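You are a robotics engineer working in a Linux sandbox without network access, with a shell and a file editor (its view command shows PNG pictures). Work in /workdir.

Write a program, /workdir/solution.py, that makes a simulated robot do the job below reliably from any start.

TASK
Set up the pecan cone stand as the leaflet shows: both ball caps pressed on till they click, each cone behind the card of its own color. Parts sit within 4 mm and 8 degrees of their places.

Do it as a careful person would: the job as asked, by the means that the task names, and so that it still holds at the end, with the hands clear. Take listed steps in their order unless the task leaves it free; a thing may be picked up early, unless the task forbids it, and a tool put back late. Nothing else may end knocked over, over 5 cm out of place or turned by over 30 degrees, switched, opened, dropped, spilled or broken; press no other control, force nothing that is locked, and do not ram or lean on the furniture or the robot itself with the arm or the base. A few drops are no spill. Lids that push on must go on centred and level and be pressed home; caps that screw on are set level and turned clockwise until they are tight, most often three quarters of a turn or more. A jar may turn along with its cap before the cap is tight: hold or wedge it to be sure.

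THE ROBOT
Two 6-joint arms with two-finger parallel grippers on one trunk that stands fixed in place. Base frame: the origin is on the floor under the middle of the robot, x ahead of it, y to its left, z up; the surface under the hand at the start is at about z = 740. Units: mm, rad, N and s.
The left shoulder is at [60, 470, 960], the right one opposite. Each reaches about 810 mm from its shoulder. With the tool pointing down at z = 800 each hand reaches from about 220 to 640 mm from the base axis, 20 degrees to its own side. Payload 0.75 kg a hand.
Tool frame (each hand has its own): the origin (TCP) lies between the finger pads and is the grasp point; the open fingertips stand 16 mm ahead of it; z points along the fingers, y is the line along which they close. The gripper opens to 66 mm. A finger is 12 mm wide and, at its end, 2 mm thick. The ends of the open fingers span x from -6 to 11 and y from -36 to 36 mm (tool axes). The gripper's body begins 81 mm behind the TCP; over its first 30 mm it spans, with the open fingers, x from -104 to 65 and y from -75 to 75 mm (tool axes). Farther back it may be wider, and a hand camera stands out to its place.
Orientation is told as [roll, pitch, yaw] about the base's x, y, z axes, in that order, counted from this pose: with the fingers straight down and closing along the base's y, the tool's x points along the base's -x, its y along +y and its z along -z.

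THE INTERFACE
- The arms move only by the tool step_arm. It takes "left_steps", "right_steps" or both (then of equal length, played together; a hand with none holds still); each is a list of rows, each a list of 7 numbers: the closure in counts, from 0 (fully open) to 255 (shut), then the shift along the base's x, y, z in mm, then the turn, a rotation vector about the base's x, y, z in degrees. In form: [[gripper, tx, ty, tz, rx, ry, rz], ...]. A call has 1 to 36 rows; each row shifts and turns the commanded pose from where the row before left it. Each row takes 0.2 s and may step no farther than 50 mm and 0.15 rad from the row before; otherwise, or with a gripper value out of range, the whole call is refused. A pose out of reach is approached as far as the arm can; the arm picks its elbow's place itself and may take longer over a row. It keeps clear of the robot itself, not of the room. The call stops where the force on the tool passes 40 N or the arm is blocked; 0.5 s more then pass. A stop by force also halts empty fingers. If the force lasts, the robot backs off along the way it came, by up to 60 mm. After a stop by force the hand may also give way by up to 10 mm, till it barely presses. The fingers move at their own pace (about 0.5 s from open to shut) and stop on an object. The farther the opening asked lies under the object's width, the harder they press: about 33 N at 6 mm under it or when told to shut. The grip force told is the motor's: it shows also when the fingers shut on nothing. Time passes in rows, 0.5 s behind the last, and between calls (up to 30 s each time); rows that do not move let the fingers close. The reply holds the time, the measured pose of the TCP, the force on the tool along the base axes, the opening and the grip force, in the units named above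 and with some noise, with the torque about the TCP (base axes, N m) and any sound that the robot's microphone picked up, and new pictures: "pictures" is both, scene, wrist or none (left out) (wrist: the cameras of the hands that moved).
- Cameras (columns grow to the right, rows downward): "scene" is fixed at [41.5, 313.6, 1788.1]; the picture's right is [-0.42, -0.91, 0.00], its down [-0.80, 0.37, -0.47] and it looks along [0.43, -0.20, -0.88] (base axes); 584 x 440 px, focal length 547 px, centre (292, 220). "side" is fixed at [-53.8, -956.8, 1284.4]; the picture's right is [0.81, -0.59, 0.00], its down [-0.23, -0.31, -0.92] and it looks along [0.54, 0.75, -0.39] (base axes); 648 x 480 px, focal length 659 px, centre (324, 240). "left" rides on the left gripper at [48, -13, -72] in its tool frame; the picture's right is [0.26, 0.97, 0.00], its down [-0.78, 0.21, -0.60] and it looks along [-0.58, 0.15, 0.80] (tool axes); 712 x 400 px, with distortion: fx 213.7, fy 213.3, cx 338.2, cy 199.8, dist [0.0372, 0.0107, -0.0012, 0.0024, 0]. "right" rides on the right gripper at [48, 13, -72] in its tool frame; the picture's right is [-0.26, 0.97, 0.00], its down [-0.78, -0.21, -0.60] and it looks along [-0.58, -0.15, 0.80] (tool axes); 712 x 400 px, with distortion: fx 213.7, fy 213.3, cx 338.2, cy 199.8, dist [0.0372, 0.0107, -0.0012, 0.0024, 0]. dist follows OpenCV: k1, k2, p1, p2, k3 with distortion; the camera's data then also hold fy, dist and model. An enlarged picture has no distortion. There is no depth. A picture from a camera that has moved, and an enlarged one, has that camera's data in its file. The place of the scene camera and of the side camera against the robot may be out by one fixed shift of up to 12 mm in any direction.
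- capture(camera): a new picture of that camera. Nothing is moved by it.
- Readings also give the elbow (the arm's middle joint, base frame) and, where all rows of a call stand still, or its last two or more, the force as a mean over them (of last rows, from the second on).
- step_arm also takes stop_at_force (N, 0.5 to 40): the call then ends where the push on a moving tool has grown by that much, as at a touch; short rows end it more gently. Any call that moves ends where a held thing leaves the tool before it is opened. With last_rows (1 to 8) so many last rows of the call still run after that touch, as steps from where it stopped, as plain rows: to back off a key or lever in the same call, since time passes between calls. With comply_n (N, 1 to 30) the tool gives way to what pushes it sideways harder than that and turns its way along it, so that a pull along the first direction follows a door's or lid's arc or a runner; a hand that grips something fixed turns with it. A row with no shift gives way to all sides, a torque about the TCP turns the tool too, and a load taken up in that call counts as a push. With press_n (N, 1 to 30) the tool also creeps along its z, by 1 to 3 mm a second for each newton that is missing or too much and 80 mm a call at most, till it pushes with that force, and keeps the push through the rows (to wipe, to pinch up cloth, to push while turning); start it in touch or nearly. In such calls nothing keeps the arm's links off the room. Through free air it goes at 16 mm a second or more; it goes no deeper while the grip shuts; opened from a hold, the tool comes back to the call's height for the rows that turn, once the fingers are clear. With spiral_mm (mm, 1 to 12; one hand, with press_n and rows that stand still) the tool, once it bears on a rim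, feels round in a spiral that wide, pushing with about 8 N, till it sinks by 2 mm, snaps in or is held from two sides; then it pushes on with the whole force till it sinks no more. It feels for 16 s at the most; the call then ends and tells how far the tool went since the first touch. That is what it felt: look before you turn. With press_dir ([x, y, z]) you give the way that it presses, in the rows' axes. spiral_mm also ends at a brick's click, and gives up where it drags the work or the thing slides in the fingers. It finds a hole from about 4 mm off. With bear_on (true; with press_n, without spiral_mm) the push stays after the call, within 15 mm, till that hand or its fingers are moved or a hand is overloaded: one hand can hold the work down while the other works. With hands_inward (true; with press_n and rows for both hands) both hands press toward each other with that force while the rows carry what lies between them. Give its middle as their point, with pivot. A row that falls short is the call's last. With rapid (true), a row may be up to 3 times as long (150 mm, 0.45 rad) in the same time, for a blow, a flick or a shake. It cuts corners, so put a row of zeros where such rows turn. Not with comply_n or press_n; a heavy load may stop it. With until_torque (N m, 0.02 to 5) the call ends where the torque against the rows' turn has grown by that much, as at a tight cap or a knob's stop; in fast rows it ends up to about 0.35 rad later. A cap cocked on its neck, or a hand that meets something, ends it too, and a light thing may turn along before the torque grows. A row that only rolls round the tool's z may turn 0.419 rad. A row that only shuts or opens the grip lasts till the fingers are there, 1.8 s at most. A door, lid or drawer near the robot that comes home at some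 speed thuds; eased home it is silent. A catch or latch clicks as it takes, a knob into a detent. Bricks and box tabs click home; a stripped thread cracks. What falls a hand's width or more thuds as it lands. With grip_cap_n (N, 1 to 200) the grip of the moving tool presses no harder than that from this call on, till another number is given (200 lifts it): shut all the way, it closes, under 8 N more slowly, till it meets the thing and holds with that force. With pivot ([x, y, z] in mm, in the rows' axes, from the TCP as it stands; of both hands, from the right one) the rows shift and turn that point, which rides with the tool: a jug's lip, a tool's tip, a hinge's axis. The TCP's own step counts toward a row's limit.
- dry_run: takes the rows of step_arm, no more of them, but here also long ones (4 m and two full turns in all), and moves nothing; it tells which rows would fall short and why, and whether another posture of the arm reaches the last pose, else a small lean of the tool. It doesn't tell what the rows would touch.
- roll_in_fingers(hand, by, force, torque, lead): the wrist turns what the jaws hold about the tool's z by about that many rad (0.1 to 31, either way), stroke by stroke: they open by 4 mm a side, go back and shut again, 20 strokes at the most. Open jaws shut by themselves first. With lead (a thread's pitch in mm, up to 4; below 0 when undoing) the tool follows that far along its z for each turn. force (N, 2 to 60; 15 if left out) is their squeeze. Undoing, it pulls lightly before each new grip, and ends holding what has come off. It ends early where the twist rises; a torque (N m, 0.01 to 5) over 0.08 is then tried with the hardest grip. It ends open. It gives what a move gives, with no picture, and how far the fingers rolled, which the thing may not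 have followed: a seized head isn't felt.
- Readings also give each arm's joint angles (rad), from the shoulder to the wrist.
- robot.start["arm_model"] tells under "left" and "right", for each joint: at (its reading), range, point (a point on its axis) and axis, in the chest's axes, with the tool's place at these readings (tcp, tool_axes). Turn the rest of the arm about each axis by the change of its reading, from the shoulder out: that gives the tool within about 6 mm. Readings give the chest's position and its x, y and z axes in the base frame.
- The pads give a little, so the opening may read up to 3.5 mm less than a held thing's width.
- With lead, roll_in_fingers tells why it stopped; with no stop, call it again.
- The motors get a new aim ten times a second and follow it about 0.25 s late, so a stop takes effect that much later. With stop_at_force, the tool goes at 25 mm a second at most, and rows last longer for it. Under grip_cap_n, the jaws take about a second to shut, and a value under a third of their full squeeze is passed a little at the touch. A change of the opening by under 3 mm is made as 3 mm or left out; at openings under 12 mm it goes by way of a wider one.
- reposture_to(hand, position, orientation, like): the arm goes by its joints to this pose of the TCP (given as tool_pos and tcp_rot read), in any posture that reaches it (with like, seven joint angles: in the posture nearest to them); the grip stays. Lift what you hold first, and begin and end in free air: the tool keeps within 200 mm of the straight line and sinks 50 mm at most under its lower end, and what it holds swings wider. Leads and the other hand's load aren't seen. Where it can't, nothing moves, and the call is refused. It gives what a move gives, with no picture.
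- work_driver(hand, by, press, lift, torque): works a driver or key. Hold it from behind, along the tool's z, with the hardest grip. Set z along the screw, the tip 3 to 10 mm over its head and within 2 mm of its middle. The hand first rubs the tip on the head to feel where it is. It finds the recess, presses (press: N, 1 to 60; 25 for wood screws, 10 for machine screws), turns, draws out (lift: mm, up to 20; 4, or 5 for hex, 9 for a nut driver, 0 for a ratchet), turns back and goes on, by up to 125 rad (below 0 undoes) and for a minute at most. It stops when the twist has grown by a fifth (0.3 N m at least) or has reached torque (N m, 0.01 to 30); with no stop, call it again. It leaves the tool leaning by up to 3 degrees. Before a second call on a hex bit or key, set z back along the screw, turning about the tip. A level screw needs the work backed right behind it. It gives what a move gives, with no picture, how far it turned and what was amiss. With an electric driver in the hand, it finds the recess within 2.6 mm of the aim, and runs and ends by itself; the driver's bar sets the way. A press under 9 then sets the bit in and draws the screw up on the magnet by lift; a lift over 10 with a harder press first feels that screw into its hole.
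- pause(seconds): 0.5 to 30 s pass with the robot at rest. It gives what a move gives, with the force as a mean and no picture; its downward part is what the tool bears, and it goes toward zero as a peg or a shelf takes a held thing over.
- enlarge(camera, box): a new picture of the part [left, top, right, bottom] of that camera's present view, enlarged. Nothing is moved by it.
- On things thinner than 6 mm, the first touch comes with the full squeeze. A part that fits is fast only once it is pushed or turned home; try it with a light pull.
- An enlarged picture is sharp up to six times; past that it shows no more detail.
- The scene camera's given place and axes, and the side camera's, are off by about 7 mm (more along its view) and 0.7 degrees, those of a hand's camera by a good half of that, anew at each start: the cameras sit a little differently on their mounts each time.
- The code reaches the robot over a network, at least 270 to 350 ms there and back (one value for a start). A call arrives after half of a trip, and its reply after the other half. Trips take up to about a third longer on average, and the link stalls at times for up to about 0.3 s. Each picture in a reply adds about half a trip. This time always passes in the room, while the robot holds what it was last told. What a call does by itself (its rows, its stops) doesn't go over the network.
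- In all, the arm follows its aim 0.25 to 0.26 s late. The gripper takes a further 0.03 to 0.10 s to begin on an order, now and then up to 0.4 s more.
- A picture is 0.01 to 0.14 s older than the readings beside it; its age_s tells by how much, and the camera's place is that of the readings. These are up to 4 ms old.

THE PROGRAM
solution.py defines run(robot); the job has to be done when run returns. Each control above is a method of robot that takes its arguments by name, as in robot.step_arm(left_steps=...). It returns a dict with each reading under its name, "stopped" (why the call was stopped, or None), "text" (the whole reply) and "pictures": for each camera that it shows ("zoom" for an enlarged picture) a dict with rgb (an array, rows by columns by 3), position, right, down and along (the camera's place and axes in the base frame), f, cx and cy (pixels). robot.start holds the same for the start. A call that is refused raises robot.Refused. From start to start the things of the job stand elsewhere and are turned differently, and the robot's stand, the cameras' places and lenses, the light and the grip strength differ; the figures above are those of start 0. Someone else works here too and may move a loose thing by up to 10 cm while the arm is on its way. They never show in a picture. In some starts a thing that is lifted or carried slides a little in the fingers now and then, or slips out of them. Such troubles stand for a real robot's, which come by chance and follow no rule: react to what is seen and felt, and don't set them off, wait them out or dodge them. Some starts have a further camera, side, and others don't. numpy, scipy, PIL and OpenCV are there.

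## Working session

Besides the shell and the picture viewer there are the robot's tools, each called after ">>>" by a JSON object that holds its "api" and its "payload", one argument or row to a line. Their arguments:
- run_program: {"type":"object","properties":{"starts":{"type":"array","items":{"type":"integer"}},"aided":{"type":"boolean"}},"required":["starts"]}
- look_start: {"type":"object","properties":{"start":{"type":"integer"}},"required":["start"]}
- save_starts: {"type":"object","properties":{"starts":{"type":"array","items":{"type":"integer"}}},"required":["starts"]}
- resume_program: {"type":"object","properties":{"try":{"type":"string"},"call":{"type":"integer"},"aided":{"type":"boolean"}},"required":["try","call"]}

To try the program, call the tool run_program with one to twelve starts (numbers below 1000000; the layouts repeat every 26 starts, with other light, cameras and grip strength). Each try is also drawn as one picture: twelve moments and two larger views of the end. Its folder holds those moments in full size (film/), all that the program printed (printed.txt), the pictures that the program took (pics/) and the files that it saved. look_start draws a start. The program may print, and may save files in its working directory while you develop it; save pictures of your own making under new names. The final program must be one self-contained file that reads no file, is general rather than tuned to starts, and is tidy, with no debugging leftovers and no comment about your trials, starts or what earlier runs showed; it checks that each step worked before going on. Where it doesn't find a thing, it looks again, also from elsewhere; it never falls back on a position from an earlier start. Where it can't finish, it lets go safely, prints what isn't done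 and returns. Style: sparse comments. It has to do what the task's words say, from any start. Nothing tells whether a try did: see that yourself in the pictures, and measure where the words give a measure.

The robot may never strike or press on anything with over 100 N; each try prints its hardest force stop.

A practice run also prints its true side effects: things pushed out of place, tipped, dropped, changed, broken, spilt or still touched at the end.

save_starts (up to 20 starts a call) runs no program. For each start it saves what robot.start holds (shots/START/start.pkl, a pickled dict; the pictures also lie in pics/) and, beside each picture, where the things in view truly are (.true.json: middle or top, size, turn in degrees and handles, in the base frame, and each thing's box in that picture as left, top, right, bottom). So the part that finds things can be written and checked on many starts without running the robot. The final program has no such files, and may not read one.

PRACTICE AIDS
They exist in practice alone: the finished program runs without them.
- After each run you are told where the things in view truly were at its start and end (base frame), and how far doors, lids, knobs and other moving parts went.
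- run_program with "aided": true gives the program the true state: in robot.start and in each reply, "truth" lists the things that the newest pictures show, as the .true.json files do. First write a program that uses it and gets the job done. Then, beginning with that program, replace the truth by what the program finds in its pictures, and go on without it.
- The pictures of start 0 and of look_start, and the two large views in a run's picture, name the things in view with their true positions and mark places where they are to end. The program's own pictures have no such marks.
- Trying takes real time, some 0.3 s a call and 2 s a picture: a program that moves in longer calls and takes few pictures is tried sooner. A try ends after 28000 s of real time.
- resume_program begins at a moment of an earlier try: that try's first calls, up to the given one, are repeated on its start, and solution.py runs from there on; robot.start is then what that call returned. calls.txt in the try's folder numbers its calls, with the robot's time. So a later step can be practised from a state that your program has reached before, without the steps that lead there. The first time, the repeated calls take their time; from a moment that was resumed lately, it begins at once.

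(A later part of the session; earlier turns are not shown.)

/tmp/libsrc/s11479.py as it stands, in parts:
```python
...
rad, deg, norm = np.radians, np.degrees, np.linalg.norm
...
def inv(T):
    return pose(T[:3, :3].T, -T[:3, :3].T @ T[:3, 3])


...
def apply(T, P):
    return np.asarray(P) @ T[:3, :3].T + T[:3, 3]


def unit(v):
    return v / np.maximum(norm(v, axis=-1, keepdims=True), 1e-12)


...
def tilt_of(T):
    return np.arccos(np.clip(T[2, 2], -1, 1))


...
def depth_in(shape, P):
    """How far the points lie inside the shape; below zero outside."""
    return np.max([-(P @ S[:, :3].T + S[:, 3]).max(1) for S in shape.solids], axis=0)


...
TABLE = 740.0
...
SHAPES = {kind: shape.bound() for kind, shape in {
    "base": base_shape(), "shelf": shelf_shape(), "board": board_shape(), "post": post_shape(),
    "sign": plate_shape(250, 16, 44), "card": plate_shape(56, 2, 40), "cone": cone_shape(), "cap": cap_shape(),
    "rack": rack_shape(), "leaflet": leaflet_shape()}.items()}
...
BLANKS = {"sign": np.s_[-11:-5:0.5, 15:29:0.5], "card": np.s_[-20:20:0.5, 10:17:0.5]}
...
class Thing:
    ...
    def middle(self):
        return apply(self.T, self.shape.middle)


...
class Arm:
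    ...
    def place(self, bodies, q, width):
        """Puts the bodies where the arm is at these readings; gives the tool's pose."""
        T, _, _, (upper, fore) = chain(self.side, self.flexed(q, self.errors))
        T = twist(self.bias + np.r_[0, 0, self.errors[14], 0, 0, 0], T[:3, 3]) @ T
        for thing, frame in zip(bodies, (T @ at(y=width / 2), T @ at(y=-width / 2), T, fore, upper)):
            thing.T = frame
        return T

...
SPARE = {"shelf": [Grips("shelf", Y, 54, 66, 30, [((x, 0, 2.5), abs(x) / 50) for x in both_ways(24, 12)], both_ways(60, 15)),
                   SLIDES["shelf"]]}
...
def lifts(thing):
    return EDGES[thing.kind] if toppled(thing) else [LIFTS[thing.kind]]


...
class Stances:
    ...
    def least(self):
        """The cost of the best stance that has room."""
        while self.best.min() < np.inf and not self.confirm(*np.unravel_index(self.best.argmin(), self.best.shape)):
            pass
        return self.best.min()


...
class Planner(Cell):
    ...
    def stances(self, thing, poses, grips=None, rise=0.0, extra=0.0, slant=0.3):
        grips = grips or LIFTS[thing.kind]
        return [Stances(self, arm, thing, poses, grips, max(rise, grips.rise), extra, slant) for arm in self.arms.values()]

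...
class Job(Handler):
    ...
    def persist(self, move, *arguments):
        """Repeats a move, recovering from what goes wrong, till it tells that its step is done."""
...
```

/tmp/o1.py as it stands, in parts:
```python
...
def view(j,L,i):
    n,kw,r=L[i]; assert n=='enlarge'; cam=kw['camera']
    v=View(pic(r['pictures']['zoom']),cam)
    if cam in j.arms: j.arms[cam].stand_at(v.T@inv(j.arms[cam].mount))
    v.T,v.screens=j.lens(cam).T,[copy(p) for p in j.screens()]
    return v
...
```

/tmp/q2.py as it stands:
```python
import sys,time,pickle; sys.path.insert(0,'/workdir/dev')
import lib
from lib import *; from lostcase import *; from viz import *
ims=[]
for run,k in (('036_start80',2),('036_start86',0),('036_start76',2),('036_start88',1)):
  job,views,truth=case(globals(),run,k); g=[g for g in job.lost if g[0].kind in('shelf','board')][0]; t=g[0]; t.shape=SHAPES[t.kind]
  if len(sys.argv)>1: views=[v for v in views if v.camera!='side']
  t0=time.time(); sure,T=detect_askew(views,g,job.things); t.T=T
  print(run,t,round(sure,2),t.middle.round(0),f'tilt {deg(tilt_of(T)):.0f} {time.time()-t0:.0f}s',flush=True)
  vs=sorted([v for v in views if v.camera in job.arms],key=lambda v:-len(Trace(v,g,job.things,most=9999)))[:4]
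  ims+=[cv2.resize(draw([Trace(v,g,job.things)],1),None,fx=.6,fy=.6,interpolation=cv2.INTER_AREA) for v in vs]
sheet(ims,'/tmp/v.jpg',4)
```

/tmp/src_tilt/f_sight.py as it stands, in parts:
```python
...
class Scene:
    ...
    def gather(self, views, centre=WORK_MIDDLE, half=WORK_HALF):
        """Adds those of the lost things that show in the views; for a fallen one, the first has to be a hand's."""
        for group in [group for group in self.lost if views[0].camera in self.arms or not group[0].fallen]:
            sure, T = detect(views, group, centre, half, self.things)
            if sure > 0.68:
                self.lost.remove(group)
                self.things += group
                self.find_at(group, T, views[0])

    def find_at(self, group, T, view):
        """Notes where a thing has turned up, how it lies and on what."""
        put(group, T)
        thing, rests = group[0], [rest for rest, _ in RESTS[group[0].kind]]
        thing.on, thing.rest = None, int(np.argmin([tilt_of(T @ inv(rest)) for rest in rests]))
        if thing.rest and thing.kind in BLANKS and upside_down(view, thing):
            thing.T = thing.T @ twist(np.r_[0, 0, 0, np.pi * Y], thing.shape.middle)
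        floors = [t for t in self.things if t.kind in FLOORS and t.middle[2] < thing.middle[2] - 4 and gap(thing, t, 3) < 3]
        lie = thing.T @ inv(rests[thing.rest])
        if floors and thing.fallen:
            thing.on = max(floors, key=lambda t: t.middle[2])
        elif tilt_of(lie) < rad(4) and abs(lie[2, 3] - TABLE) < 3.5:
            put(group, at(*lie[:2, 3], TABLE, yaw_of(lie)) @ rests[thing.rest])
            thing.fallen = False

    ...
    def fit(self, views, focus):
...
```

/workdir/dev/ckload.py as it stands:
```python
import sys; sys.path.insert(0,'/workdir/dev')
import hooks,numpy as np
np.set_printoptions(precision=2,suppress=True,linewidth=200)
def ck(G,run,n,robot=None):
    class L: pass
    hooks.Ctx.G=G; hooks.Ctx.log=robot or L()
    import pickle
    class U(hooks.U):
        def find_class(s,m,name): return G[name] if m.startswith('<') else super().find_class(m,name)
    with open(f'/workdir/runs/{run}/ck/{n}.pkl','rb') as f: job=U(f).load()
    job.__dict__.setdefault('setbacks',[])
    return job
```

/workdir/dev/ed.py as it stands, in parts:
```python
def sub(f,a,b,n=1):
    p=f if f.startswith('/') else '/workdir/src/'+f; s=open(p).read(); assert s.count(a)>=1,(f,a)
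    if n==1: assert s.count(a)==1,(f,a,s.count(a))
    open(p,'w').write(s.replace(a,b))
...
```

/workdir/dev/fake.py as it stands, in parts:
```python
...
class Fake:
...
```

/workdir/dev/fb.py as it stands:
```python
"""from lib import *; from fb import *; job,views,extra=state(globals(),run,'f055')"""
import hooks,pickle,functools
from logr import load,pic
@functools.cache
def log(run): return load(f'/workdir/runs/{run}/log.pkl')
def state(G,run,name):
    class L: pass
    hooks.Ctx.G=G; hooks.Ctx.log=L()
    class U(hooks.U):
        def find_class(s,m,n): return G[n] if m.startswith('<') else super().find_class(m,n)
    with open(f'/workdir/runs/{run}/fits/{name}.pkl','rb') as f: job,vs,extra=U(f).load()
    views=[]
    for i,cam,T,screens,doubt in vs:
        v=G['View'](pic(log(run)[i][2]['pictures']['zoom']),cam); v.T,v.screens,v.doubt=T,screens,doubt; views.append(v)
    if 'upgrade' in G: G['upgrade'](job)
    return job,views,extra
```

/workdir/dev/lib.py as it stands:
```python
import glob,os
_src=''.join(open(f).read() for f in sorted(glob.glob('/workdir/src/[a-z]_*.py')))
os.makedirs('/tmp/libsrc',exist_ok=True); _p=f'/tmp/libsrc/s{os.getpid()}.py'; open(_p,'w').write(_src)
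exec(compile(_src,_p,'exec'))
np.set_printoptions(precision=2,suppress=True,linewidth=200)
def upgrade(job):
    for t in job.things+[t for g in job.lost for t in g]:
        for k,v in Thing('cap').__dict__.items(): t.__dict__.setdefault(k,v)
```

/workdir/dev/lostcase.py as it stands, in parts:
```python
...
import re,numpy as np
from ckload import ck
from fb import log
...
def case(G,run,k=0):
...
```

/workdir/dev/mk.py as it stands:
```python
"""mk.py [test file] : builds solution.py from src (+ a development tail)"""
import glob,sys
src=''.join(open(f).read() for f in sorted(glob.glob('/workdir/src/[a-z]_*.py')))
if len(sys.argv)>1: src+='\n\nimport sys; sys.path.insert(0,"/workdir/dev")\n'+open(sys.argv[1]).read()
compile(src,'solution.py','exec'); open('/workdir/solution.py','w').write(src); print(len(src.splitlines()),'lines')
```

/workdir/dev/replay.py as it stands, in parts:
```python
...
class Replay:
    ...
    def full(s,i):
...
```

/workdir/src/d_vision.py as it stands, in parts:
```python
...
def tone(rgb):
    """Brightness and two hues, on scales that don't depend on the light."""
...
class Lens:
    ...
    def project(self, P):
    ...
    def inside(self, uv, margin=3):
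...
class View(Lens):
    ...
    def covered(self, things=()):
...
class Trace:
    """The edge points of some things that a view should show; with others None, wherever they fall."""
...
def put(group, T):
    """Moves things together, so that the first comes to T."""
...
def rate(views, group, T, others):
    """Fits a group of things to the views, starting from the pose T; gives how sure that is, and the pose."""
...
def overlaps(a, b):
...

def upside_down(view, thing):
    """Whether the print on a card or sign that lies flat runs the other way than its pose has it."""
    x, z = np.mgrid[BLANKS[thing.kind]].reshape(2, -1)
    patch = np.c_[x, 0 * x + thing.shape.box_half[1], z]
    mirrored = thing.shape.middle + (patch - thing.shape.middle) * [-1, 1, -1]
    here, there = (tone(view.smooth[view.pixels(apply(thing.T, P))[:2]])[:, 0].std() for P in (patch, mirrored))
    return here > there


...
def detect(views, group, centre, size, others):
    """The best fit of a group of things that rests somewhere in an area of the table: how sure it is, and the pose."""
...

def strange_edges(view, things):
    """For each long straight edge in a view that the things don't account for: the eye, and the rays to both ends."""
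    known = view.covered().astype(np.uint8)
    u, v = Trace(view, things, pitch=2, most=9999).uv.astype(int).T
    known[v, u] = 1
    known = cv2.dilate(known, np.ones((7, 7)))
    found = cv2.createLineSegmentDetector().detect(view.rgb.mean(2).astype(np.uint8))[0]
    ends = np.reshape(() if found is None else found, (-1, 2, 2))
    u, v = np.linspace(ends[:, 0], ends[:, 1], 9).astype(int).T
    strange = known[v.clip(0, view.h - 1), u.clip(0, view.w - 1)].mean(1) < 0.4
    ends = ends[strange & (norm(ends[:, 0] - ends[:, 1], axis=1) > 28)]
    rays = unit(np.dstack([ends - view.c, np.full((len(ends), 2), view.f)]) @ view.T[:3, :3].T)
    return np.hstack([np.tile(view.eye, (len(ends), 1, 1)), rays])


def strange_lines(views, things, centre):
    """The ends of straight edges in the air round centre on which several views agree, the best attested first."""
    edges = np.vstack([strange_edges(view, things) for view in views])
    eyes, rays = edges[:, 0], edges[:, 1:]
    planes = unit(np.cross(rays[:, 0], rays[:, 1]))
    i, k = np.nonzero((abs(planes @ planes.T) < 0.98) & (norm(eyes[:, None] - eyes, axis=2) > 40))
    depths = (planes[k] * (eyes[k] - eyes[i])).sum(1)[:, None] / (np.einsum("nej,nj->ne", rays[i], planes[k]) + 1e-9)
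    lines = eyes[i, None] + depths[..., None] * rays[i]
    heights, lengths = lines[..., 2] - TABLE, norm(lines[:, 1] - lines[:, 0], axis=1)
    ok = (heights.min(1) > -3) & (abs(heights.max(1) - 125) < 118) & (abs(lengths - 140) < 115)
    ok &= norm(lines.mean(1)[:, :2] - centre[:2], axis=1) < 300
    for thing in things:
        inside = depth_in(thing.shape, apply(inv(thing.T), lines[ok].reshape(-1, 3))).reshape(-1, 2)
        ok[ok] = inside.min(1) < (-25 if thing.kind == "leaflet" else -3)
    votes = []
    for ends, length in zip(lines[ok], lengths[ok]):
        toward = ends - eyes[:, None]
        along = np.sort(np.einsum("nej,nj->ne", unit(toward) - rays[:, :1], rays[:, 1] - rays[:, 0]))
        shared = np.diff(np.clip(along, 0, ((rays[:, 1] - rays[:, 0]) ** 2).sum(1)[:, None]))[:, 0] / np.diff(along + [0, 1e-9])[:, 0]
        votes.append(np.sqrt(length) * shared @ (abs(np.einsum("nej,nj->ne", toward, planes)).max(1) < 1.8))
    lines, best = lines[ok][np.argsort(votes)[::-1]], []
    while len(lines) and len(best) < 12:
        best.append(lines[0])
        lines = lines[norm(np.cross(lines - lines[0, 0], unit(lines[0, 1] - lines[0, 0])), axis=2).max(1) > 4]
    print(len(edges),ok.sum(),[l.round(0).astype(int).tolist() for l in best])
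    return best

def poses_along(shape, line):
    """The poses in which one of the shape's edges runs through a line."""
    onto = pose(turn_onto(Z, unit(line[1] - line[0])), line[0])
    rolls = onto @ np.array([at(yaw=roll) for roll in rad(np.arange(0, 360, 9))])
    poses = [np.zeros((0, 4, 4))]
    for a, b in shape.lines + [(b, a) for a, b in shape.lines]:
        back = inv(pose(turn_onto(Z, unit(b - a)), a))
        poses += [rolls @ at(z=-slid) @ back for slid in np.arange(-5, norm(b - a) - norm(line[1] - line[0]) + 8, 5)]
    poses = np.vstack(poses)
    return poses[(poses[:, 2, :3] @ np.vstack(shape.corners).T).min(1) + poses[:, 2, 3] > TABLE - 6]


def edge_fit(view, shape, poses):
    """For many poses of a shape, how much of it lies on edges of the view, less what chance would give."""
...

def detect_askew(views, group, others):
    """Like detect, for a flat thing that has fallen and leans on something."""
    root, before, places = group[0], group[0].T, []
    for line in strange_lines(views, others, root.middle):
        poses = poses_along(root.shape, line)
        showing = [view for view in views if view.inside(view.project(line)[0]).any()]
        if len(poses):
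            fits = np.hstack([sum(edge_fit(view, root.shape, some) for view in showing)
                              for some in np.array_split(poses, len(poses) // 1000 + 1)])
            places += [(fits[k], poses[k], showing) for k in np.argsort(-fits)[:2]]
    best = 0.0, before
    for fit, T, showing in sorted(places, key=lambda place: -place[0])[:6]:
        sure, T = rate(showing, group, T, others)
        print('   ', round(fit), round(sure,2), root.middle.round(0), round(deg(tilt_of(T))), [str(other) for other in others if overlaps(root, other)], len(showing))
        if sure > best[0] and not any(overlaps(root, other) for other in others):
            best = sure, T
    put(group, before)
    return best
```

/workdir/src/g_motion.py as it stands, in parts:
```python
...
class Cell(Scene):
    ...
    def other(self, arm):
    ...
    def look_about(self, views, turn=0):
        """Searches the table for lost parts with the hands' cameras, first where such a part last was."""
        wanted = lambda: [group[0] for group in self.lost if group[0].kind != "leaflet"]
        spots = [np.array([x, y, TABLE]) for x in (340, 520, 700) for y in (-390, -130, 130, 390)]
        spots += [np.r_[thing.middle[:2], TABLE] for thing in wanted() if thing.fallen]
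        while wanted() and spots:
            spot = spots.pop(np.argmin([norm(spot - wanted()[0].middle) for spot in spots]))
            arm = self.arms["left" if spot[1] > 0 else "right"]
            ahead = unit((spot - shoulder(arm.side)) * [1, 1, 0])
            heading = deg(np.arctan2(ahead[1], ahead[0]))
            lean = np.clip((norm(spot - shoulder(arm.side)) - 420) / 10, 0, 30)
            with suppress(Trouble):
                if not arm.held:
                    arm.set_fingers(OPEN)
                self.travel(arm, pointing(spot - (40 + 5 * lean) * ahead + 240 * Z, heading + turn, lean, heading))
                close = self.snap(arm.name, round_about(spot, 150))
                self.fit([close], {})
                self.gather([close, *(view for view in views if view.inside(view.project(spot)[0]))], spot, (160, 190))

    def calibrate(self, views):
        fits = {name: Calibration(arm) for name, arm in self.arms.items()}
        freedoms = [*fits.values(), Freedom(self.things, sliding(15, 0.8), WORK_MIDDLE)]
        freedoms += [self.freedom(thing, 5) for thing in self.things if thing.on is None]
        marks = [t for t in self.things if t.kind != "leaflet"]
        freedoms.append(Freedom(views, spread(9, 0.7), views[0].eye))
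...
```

View /tmp/v.jpg

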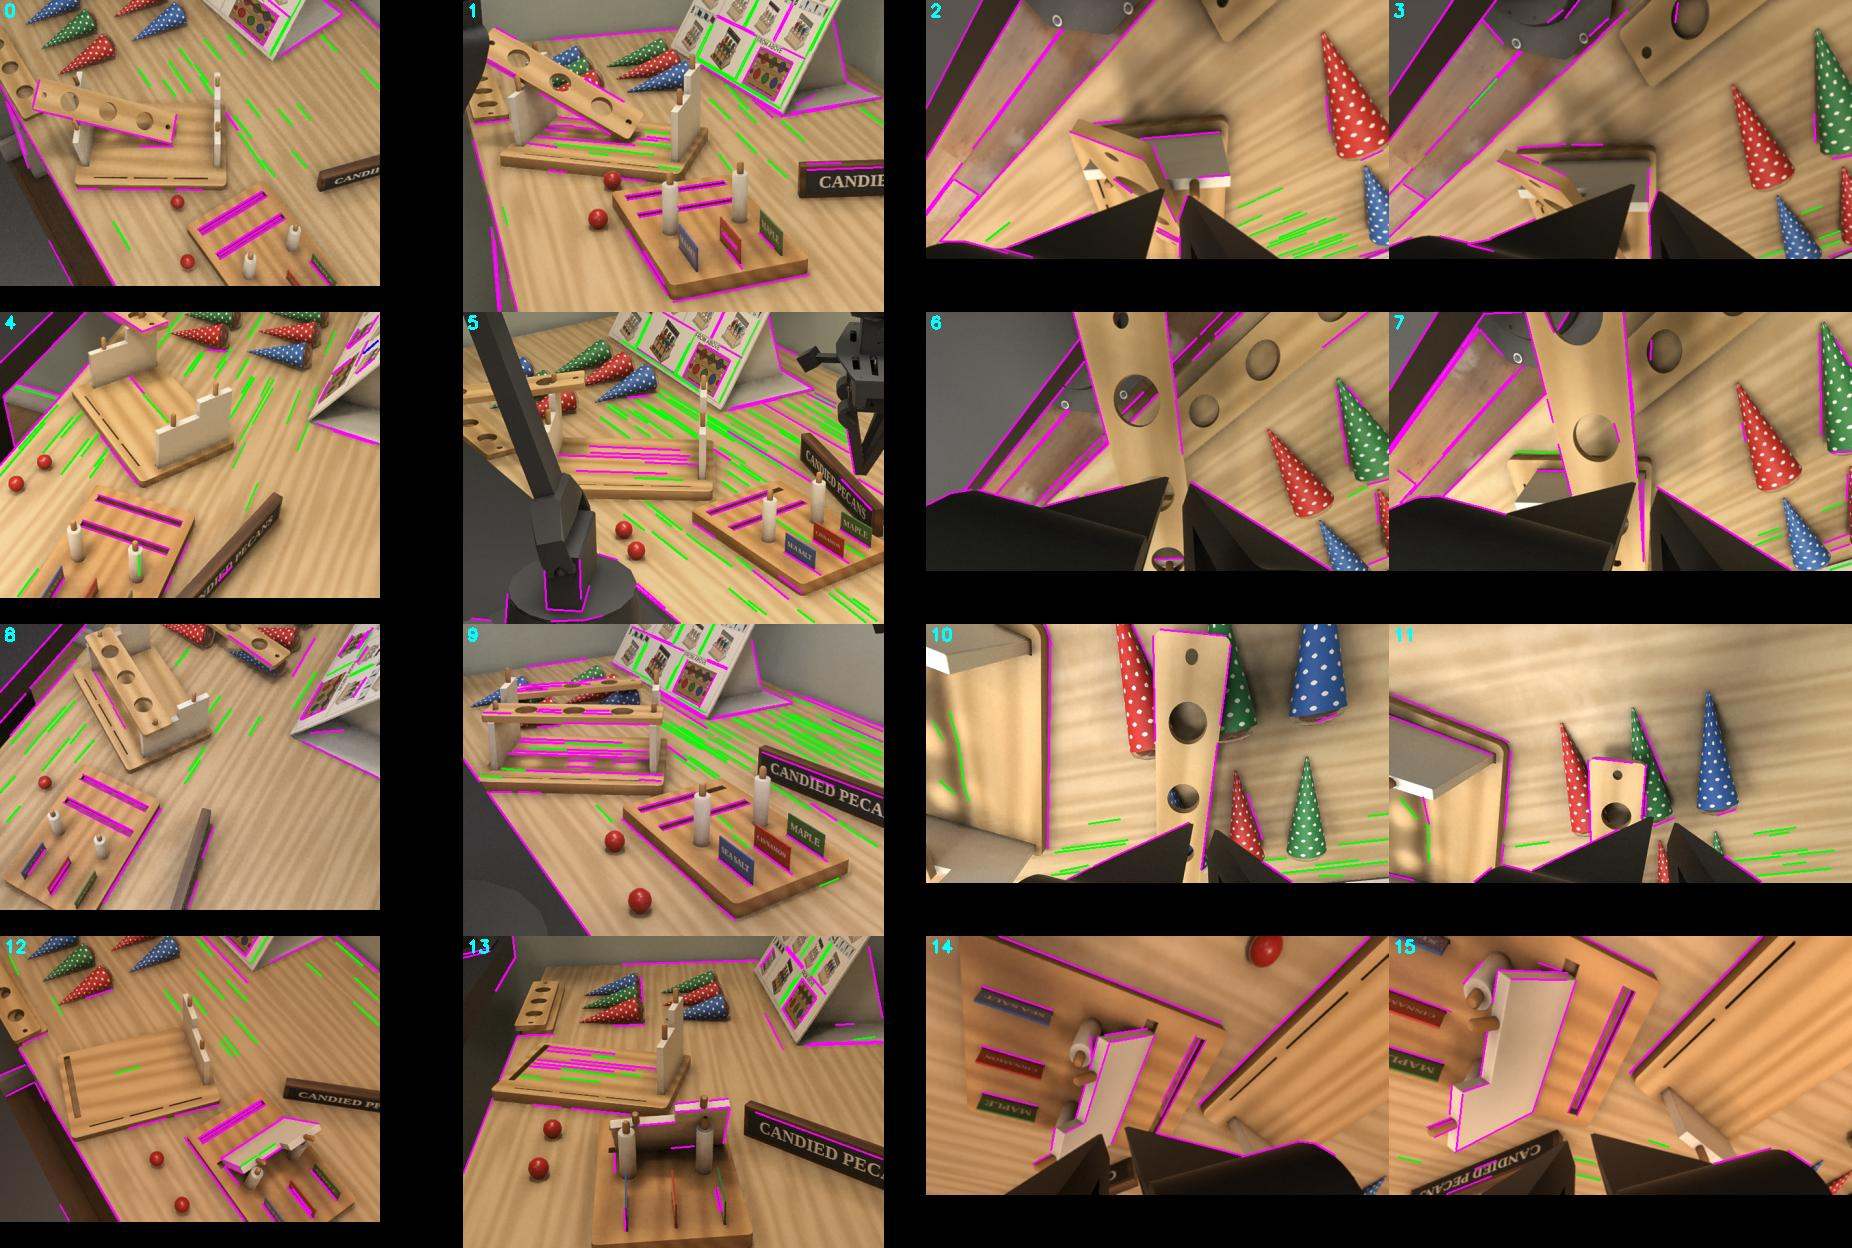

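```bash
cd /workdir && export OMP_NUM_THREADS=1 && cat > /tmp/e10.py <<'EOF'
import sys; sys.path.insert(0,'/workdir/dev')
from ed import *
s=open('/workdir/src/d_vision.py').read()
a=s.index('def strange_edges'); b=s.index('def poses_along')
s=s[:a]+'''def strange_edges(view, things):
    """For each long, clear, straight edge in a view that the things don't account for: the rays to both ends."""
    known = cv2.dilate(view.covered([t for t in things if t.kind == "leaflet"]).astype(np.uint8), np.ones((15, 15)))
    u, v = Trace(view, things, pitch=2, most=9999).uv.astype(int).T
    known[v, u] = 1
    known = cv2.dilate(known, np.ones((7, 7)))
    found = cv2.createLineSegmentDetector().detect(view.rgb.mean(2).astype(np.uint8))[0]
    ends = np.reshape(() if found is None else found, (-1, 2, 2))
    ends = ends[norm(ends[:, 0] - ends[:, 1], axis=1) > 28]
    points, across = np.linspace(ends[:, 0], ends[:, 1], 15), unit(ends[:, 1] - ends[:, 0])[:, ::-1] * [1, -1]
    u, v = np.clip(points + np.multiply.outer([0, 1.5, -1.5], across)[:, None] + 0.5, 0, [view.w - 1, view.h - 1]).astype(int).T
    contrast = np.median(norm(np.diff(tone(view.smooth[v, u])[:, :, 1:], axis=2), axis=3), (1, 2))
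    ends = ends[(known[v, u].mean((1, 2)) < 0.4) & (contrast > 0.12)]
    return unit(np.dstack([ends - view.c, np.full((len(ends), 2), view.f)]) @ view.T[:3, :3].T)


def strange_lines(views, things, centre):
    """The ends of straight edges in the air round centre on which several views agree, the best attested first."""
    rays = [strange_edges(view, things) for view in views]
    owner = np.repeat(np.arange(len(views)), [len(some) for some in rays])
    eyes, rays = np.array([view.eye for view in views])[owner], np.vstack(rays)
    planes, spans = unit(np.cross(rays[:, 0], rays[:, 1])), rays[:, 1] - rays[:, 0]
    i, k = np.nonzero((abs(planes @ planes.T) < 0.98) & (norm(eyes[:, None] - eyes, axis=2) > 40))
    depths = (planes[k] * (eyes[k] - eyes[i])).sum(1)[:, None] / (np.einsum("nej,nj->ne", rays[i], planes[k]) + 1e-9)
    lines = eyes[i, None] + depths[..., None] * rays[i]
    heights, lengths = lines[..., 2] - TABLE, norm(lines[:, 1] - lines[:, 0], axis=1)
    near = norm(lines.mean(1)[:, :2] - centre[:2], axis=1) < 250
    lines = lines[near & (heights.min(1) > -3) & (abs(heights.max(1) - 125) < 118) & (abs(lengths - 140) < 115)]
    for thing in things:
        lines = lines[depth_in(thing.shape, apply(inv(thing.T), lines.reshape(-1, 3))).reshape(-1, 2).min(1) < -3]
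    votes = []
    for ends in lines:
        toward = ends - eyes[:, None]
        along = np.einsum("nej,nj->ne", unit(toward) - rays[:, :1], unit(spans))
        shared = np.ptp(np.clip(along, 0, norm(spans, axis=1)[:, None]), axis=1) * norm(toward[:, 0], axis=1)
        agreed = np.bincount(owner, shared * (abs(np.einsum("nej,nj->ne", toward, planes)).max(1) < 1.8))
        votes.append(np.sort(np.sqrt(agreed))[:-1].sum())
    lines, best = lines[np.argsort(votes)[::-1]], []
    while len(lines) and len(best) < 12:
        best.append(lines[0])
        lines = lines[norm(np.cross(lines - lines[0, 0], unit(lines[0, 1] - lines[0, 0])), axis=2).max(1) > 4]
    print(len(rays),len(votes),[l.round(0).astype(int).tolist() for l in best])
    return best


'''+s[b:]
open('/workdir/src/d_vision.py','w').write(s)
EOF
python3 /tmp/e10.py; python3 /tmp/q2.py; grep -A1 "^15" /tmp/dryB.txt
```

```text
443 13623 [[[309, 64, 848], [445, -16, 764]], [[309, 65, 847], [446, -11, 762]], [[313, 66, 839], [446, -9, 757]], [[311, 68, 838], [446, -6, 754]], [[374, 23, 809], [443, -11, 763]], [[285, -118, 906], [413, -138, 815]], [[298, 16, 910], [385, -121, 948]], [[325, 115, 772], [433, -30, 794]], [[351, 42, 821], [388, 24, 795]], [[431, -143, 806], [339, -83, 805]], [[341, 126, 741], [441, -15, 769]], [[330, 130, 751], [439, -20, 778]]]
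    234 0.94 [366.  60. 831.] 40 [] 11
    227 0.94 [366.  60. 831.] 40 [] 11
    214 0.91 [366.  60. 831.] 40 [] 11
    210 0.93 [366.  60. 831.] 40 [] 11
    206 0.89 [366.  60. 831.] 40 [] 11
    205 0.89 [366.  60. 831.] 40 [] 11
036_start80 shelf 0.94 [366.  60. 831.] tilt 40 11s
459 6730 [[[176, 113, 774], [176, -74, 773]], [[372, 51, 764], [488, -38, 763]], [[242, 109, 852], [243, -142, 852]], [[377, 60, 759], [497, -25, 756]], [[397, 114, 872], [190, 239, 844]], [[316, -53, 821], [456, -92, 794]], [[372, 51, 764], [484, -43, 766]], [[175, -57, 836], [176, 106, 837]], [[200, -85, 863], [200, 71, 863]], [[382, 67, 755], [419, -137, 822]], [[279, 45, 794], [315, -111, 844]], [[242, 109, 852], [240, -139, 849]]]
    84 0.91 [283. 151. 854.] 7 ['board'] 6
    79 0.93 [283. 151. 854.] 7 ['board'] 6
    56 0.58 [434.  37. 749.] 150 ['base'] 11
    55 0.54 [440.  29. 750.] 151 ['base'] 11
    54 0.77 [196.  21. 817.] 125 [] 5
    53 0.76 [196.  23. 819.] 125 [] 5
036_start86 shelf 0.77 [196.  21. 817.] tilt 125 7s
443 10569 [[[329, 281, 795], [561, 209, 799]], [[450, 301, 794], [345, 333, 792]], [[326, 183, 748], [463, 93, 744]], [[512, 70, 773], [385, 156, 772]], [[322, 294, 781], [558, 221, 785]], [[284, 121, 753], [450, -13, 760]], [[358, 225, 854], [577, 143, 876]], [[523, 67, 771], [385, 157, 771]], [[310, 96, 766], [459, 2, 761]], [[474, 237, 787], [554, 213, 788]], [[279, 105, 760], [460, 3, 752]], [[520, 63, 773], [383, 151, 774]]]
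    280 0.94 [454. 271. 790.] 2 [] 12
    272 0.94 [454. 271. 790.] 2 [] 12
    239 0.96 [454. 271. 790.] 2 [] 10
    235 0.96 [454. 271. 791.] 2 [] 10
    216 0.94 [454. 271. 790.] 2 [] 11
    211 0.94 [455. 271. 790.] 2 [] 11
036_start76 shelf 0.96 [454. 271. 791.] tilt 2 12s
337 9098 [[[549, -193, 766], [423, -192, 761]], [[415, -140, 752], [542, -144, 760]], [[409, -147, 770], [534, -151, 779]], [[405, -153, 785], [545, -141, 753]], [[450, -248, 819], [489, -249, 821]], [[534, -203, 795], [414, -202, 790]], [[472, -150, 833], [327, -107, 837]], [[535, -149, 763], [415, -146, 757]], [[538, -158, 768], [412, -155, 762]], [[561, -188, 751], [427, -188, 748]], [[320, -101, 830], [422, -132, 828]], [[471, -179, 847], [340, -190, 875]]]
    178 0.96 [ 483. -234.  810.] 37 ['post'] 9
    149 0.96 [ 483. -234.  810.] 37 ['post'] 9
    129 0.96 [ 483. -234.  810.] 37 ['post'] 10
    110 0.96 [ 483. -234.  810.] 37 ['post'] 10
    81 0.96 [ 483. -234.  810.] 37 ['post'] 10
    75 0.5 [ 464. -213.  764.] 93 ['post'] 10
036_start88 board 0.0 [ 486. -193.  973.] tilt 0 7s
15 STUCK 38s calls 137 rows 1240 pics 101
   L:shelf10 lay(275,308,0) L:shelf10 lay(286,308,10) L:base15w10.4 slid(357,16,-17) R:board20 >20 R:board10 >10 L:shelf10 >10 L:shelf10 >10 R:cap0 >0
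```

```bash
cd /workdir && export OMP_NUM_THREADS=1 && cat > /tmp/e11.py <<'EOF'
import sys; sys.path.insert(0,'/workdir/dev')
from ed import *
sub('d_vision.py','''    print(len(rays),len(votes),[l.round(0).astype(int).tolist() for l in best])
''','')
s=open('/workdir/src/d_vision.py').read()
a=s.index('def detect_askew')
s=s[:a]+'''def detect_askew(views, group, others):
    """Like detect, for a flat thing that has fallen and leans on something; it takes views from several places."""
    root, before, places = group[0], group[0].T, []
    for line in strange_lines(views, others, root.middle):
        poses = poses_along(root.shape, line)
        showing = [view for view in views if view.inside(view.project(line)[0]).any()]
        if len(poses) and showing:
            fits = np.hstack([sum(edge_fit(view, root.shape, some) for view in showing)
                              for some in np.array_split(poses, len(poses) // 1000 + 1)])
            places += [(fits[k], poses[k], showing) for k in np.argsort(-fits)[:2]]
    best = 0.0, before
    for _, T, showing in sorted(places, key=lambda place: -place[0])[:6]:
        sure, T = rate(showing, group, T, others)
        if sure > best[0] and not any(overlaps(root, other) for other in others if other.kind in (root.kind, "leaflet")):
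            best = sure, T
    put(group, before)
    return best
'''
open('/workdir/src/d_vision.py','w').write(s)
sub('f_sight.py','''            if sure > 0.68:
                self.lost.remove(group)
                self.things += group
                self.find_at(group, T, views[0])

    def find_at(self, group, T, view):
        """Notes where a thing has turned up, how it lies and on what."""
        put(group, T)
''','''            if sure > 0.68:
                self.find_at(group, T, views[0])

    def find_at(self, group, T, view):
        """Notes where a thing has turned up, how it lies and on what."""
        if group in self.lost:
            self.lost.remove(group)
            self.things += group
        put(group, T)
''')
sub('g_motion.py''','''        spots += [np.r_[thing.middle[:2], TABLE] for thing in wanted() if thing.fallen]
''','''        spots += [np.r_[thing.middle[:2], TABLE] for thing in wanted() if thing.fallen]
        taken = []
''')
sub('g_motion.py''','''                self.fit([close], {})
                self.gather([close, *(view for view in views if view.inside(view.project(spot)[0]))], spot, (160, 190))
''','''                self.fit([close], {})
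                taken.append(close)
                self.gather([close, *(view for view in views if view.inside(view.project(spot)[0]))], spot, (160, 190))
        for group in [group for group in self.lost if group[0].fallen and group[0].shape.lines and taken]:
            sure, T = detect_askew(taken + views, group, self.things)
            if sure > 0.85:
                self.find_at(group, T, taken[0])
''')
EOF
python3 /tmp/e11.py; cat > /tmp/q4.py <<'EOF'
import sys,time,pickle; sys.path.insert(0,'/workdir/dev')
import lib
from lib import *; from lostcase import *; from viz import *
ims=[]
for run,k in (('036_start80',2),('036_start86',0),('036_start76',2),('036_start88',1)):
  job,views,truth=case(globals(),run,k); g=[g for g in job.lost if g[0].kind in('shelf','board')][0]; t=g[0]; t.shape=SHAPES[t.kind]; T0=t.T
  for vs in ([v for v in views if v.camera!='side'],views):
    t.T=T0; t0=time.time(); sure,T=detect_askew(vs,g,job.things); t.T=T
    print(run,len(vs),t,round(sure,2),t.middle.round(0),f'tilt {deg(tilt_of(T)):.0f} {time.time()-t0:.0f}s',flush=True)
  job.find_at(g,T,views[6]); print('  rest',t.rest,'on',t.on)
  for kind,paint in (('shelf',None),('board','white'),('sign','dark'),('card',None)):
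    p=Thing(kind,paint,T0); p.fallen=True; sure,T=detect_askew(views,[p],job.things); p.T=T; print('   phantom',kind,round(sure,2),p.middle.round(0),flush=True)
EOF
python3 /tmp/q4.py; cat /tmp/dryA.txt /tmp/dryB.txt | cut -c1-200 | grep -v "^   "
```

```text
036_start80 16 shelf 0.92 [366.  60. 831.] tilt 40 5s
036_start80 19 shelf 0.94 [366.  60. 831.] tilt 40 8s
  rest 0 on base
   phantom shelf 0.54 [372. -84. 786.]
   phantom board 0.52 [ 391. -167.  887.]
   phantom sign 0.32 [ 359. -136.  875.]
   phantom card 0.53 [373. -94. 941.]
036_start86 16 shelf 0.93 [283. 151. 854.] tilt 7 4s
036_start86 19 shelf 0.93 [283. 151. 854.] tilt 7 7s
  rest 0 on None
   phantom shelf 0.77 [196.  20. 817.]
   phantom board 0.0 [ 286.  151. 1139.]
   phantom sign 0.52 [220. -17. 849.]
   phantom card 0.0 [ 285.  152. 1094.]
036_start76 17 shelf 0.96 [454. 271. 791.] tilt 2 12s
036_start76 20 shelf 0.96 [454. 271. 791.] tilt 2 10s
  rest 0 on None
   phantom shelf 0.57 [394. 137. 773.]
   phantom board 0.41 [446. 218. 823.]
   phantom sign 0.63 [399. 103. 750.]
   phantom card 0.54 [351. 177. 785.]
036_start88 16 board 0.96 [ 483. -234.  810.] tilt 37 9s
036_start88 19 board 0.96 [ 483. -234.  810.] tilt 37 8s
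  rest 0 on rack
   phantom shelf 0.77 [ 362. -107.  809.]
   phantom board 0.43 [ 415. -212.  925.]
   phantom sign 0.19 [ 379. -141.  823.]
   phantom card 0.0 [ 485. -193.  928.]
23 ok 78s calls 388 rows 3331 pics 282
0 ok 67s calls 422 rows 3809 pics 300
1 ok 86s calls 378 rows 3321 pics 277
2 ok 95s calls 377 rows 3254 pics 273
3 ok 88s calls 394 rows 3625 pics 284
4 ok 82s calls 422 rows 3896 pics 298
5 ok 65s calls 411 rows 3748 pics 289
6 ok 42s calls 378 rows 3456 pics 277
7 ok 54s calls 398 rows 3512 pics 289
8 ok 47s calls 376 rows 3214 pics 273
9 ok 52s calls 378 rows 3380 pics 275
10 ok 59s calls 383 rows 3439 pics 275
24 ok 73s calls 406 rows 3656 pics 287
25 ok 70s calls 378 rows 3297 pics 275
12 ok 103s calls 393 rows 3488 pics 282
13 ok 89s calls 381 rows 3473 pics 275
14 ok 79s calls 381 rows 3518 pics 277
no part can be got to the place of the right ball cap; looking again
15 STUCK 38s calls 137 rows 1240 pics 101
16 ok 77s calls 379 rows 3409 pics 275
17 ok 43s calls 423 rows 3891 pics 298
18 ok 48s calls 380 rows 3383 pics 275
19 ok 48s calls 392 rows 3431 pics 284
20 ok 57s calls 378 rows 3296 pics 275
21 ok 45s calls 378 rows 3333 pics 275
22 ok 59s calls 409 rows 3642 pics 291
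```

```bash
cd /workdir && export OMP_NUM_THREADS=1 && cat > /tmp/e12.py <<'EOF'
import sys; sys.path.insert(0,'/workdir/dev')
from ed import *
sub('f_sight.py','''                self.find_at(group, T, views[0])

    def find_at(self, group, T, view):''','''                self.find_at(group, T, views)

    def find_at(self, group, T, views):''')
sub('f_sight.py','''self.find_at(group, T, views[0])
                changed''','''self.find_at(group, T, views)
                changed''')
sub('f_sight.py','''        if thing.rest and thing.kind in BLANKS and upside_down(view, thing):
''','''        if thing.rest and thing.kind in BLANKS and upside_down(views, thing):
''')
sub('d_vision.py','''def upside_down(view, thing):
    """Whether the print on a card or sign that lies flat runs the other way than its pose has it."""
''','''def upside_down(views, thing):
    """Whether the print on a card or sign that lies flat runs the other way than its pose has it."""
    view = max(views, key=lambda view: len(Trace(view, [thing], most=9999)))
''')
sub('g_motion.py','''self.find_at(group, T, taken[0])''','''self.find_at(group, T, taken)''')
EOF
python3 /tmp/e12.py; grep -n find_at dev/*.py; python3 dev/dry.py 15; tail -2 /tmp/dryA.txt | cut -c1-100
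```

```text
dev/dropdry.py:65:    t.T,t.on,t.rest,t.fallen=T,None,int(k),True; c.find_at([t],T,None)
no part can be got to the place of the right ball cap; looking again
15 STUCK 24s calls 137 rows 1240 pics 101
   L:shelf10 lay(275,308,0) L:shelf10 lay(286,308,10) L:base15w10.4 slid(357,16,-17) R:board20 >20 R:board10 >10 L:shelf10 >10 L:shelf10 >10 R:cap0 >0
11 ok 44s calls 392 rows 3522 pics 284
   L:shelf10 lay(271,330,0) L:shelf10 lay(282,330,10) L:base30w10.4 slid(487,65,-98) L:base0w10.4 sl
```

View /tmp/dry.png

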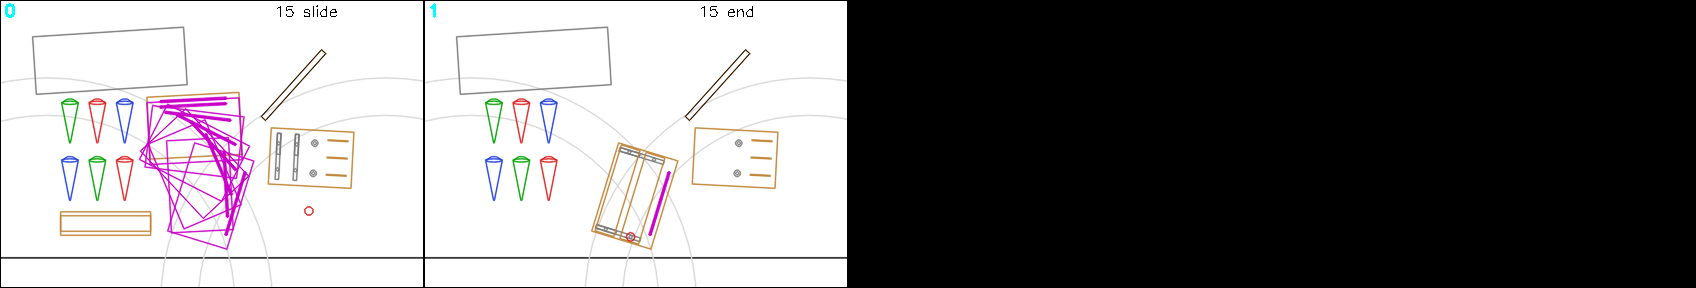

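```bash
cd /workdir && export OMP_NUM_THREADS=1 && sed -n 1,200p dev/dropdry.py | sed -n 45,105p
```

```text
def heights(things):
    H=np.zeros((600,400),np.float32)+TABLE
    for t in things:
        for c_ in t.shape.corners:
            P=apply(t.T,c_); m=np.zeros(H.shape,np.uint8); cv2.fillConvexPoly(m,cv2.convexHull(np.round((P[:,:2]+[0,900])/3).astype(np.int32)),1)
            H=np.where(m>0,np.maximum(H,P[:,2].max()-(8 if t.kind=='cone' else 0)),H)
    return H
def fall(c,t,rng):
    others=[o for o in c.things if o is not t]; H=heights(others)
    k=rng.integers(1,len(RESTS[t.kind])) if len(RESTS[t.kind])>1 else 0; rest=RESTS[t.kind][k][0]
    P=np.vstack([t.shape.middle+(t.shape.wires-t.shape.middle)*f for f in (1,.7,.35)])
    for tries in range(200):
        mid=t.middle[:2]+rng.normal(size=2)*(25+tries); R0=rz(yaw_of(t.T)+rng.normal()*.3+(np.pi/2*0))@rest[:3,:3]; best=(1e9,)
        for a in rad(np.arange(-40,41,2.5)):
            for b in rad(np.arange(-40,41,2.5)):
                R=rx(a)@ry(b)@R0; Q=(P-t.shape.middle)@R.T; cell=np.clip(np.round((Q[:,:2]+mid+[0,900])/3).astype(int),0,[399,599])
                z=(H[cell[:,1],cell[:,0]]-Q[:,2]).max()
                if z<best[0]: best=z,R
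        T=pose(best[1],np.r_[mid,best[0]]-best[1]@t.shape.middle)
        if best[0]<TABLE+55 and mid[0]>c.edge+10: break
    t.T,t.on,t.rest,t.fallen=T,None,int(k),True; c.find_at([t],T,None)
import lib; lib.upside_down=lambda *a: False
class Dropped(Exception): pass
ims=[]; word=sys.argv[1]; seed=int(sys.argv[2])
for run_ in sys.argv[3:]:
    marks=re.findall(r'\[(\d+)\] CHECKPOINT (.*) wall',open(f'/workdir/runs/{run_}/dev.txt').read())
    rng=np.random.default_rng(seed*1000+int(run_.split('start')[1]))
    idx=[i for i,(n,w) in enumerate(marks) if word in w and (i+1==len(marks) or marks[i+1][1]!=w) ]
    if not idx: continue
    i=idx[rng.integers(len(idx))]; name=marks[i][1]; r=fake.Fake(globals(),0); c=ck(globals(),run_,marks[i-1][0],r); c.__class__=Dry; upgrade(c)
    for a in c.arms.values(): r.aim[a.name]=a.aim; r.q[a.name]=a.q; r.put(a.name); a.grips=None
    c.log=[]; c.ims=[]; c.n=run_; c.pics=0; c.troubles=0; t0=time.time(); place=next(p for p in c.places if p.name==name); share=rng.uniform(.1,.95)
    def put_up(arm,place):
        del c.put_up
        def sweep(route,speed=38.0):
            del arm.sweep
            d=np.r_[0,np.cumsum(norm(np.diff(route,axis=0)*SWEEP,axis=1))]; k=np.searchsorted(d,share*d[-1]*.999)
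            q=route[k-1]+(route[k]-route[k-1])*(share*d[-1]-d[k-1])/(d[k]-d[k-1]); arm.sweep(list(route[:k])+[q]); t,arm.held=arm.held,None; r.stop[arm.name]=0; fall(c,t,rng); raise Dropped(t)
        arm.sweep=sweep
        return c.put_up(arm,place)
    c.put_up=put_up
    try:
        c.persist(c.fill,place); continue
    except Dropped as e: t=e.args[0]
    except Stuck: continue
    info=f'{run_[4:]} {name} tilt {deg(tilt_of(t.T@inv(RESTS[t.kind][t.rest][0]))):.0f} z {t.middle[2]-TABLE:.0f}'; c.log=[]; ims.append(top(c,run_[4:],[t]))
    def recover(a=0,n=[0]):
        n[0]+=1
        if n[0]>3: raise Stuck()
        for a in c.arms.values(): c.back_off(a)
        for a in 2*list(c.arms.values()):
            with suppress(Trouble): c.park(a)
    c.recover=recover
    try: recover(); c.persist(c.fill,place); res='ok'+('' if place.thing is t else ' OTHER')
    except Trouble as e: res='TROUBLE '+str(e)
    except Stuck: res='STUCK'
    except Exception: res=traceback.format_exc()
    if os.environ.get('WHY') and res[:2]!='ok':
        print(t.T[:3].round(2))
        for grips in lifts(t)+SPARE.get(t.kind,[]):
            for st in c.stances(t,[t.T],grips,slant=.8):
```

```bash
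cd /workdir && export OMP_NUM_THREADS=1 && python3 - <<'EOF'
s=open('/workdir/dev/dropdry.py').read()
head=s[:s.index('import lib; lib.upside_down')]
open('/workdir/dev/askewdry.py','w').write(head+'''
from lostcase import case
for run_,k,name in (('036_start80',2,'front shelf'),('036_start86',0,'front shelf'),('036_start76',2,'back shelf'),('036_start88',1,'left end board')):
    c,views,truth=case(globals(),run_,k); g=[g for g in c.lost if g[0].kind in('shelf','board')][0]; t=g[0]
    for x in c.things+g: x.shape=SHAPES[x.kind]
    sure,T=detect_askew(views,g,c.things); c.find_at(g,T,views)
    r=fake.Fake(globals(),0); c.__class__=Dry; upgrade(c); c.robot=r
    for a in c.arms.values(): a.robot=r; r.aim[a.name]=a.aim; r.q[a.name]=a.q; r.put(a.name)
    c.log=[]; c.ims=[]; c.n=run_; c.pics=0; c.troubles=0; t0=time.time(); place=next(p for p in c.places if p.name==name)
    try: c.persist(c.fill,place); res='ok'+('' if place.thing is t else ' OTHER')
    except Stuck: res='STUCK'
    print(run_,res,f'{time.time()-t0:.0f}s',' '.join(c.log),flush=True)
    if res!='ok':
        for grips in lifts(t)+SPARE.get(t.kind,[]):
            for st in c.stances(t,[t.T],grips,slant=.8):
                n=np.isfinite(st.cost).sum(); print(grips.width,st.arm.name,n,st.least())
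''')
EOF
python3 dev/askewdry.py
```

```text
036_start80 ok 1s L:shelf25 >30
036_start86 ok 1s L:shelf17 >10
036_start76 ok 0s L:shelf2 >0
036_start88 ok 1s R:board39 >10
```

```bash
cd /workdir && cat > dev/cfg.py <<'EOF'
DROPS={}
ONLY=()
NO_SIDE=(130,137,143)
EOF
python3 dev/mk.py dev/t6.py && mkdir -p /tmp/src_037 && cp src/*.py /tmp/src_037/
pgrep -af dry.py
```

```text
2681 lines
```

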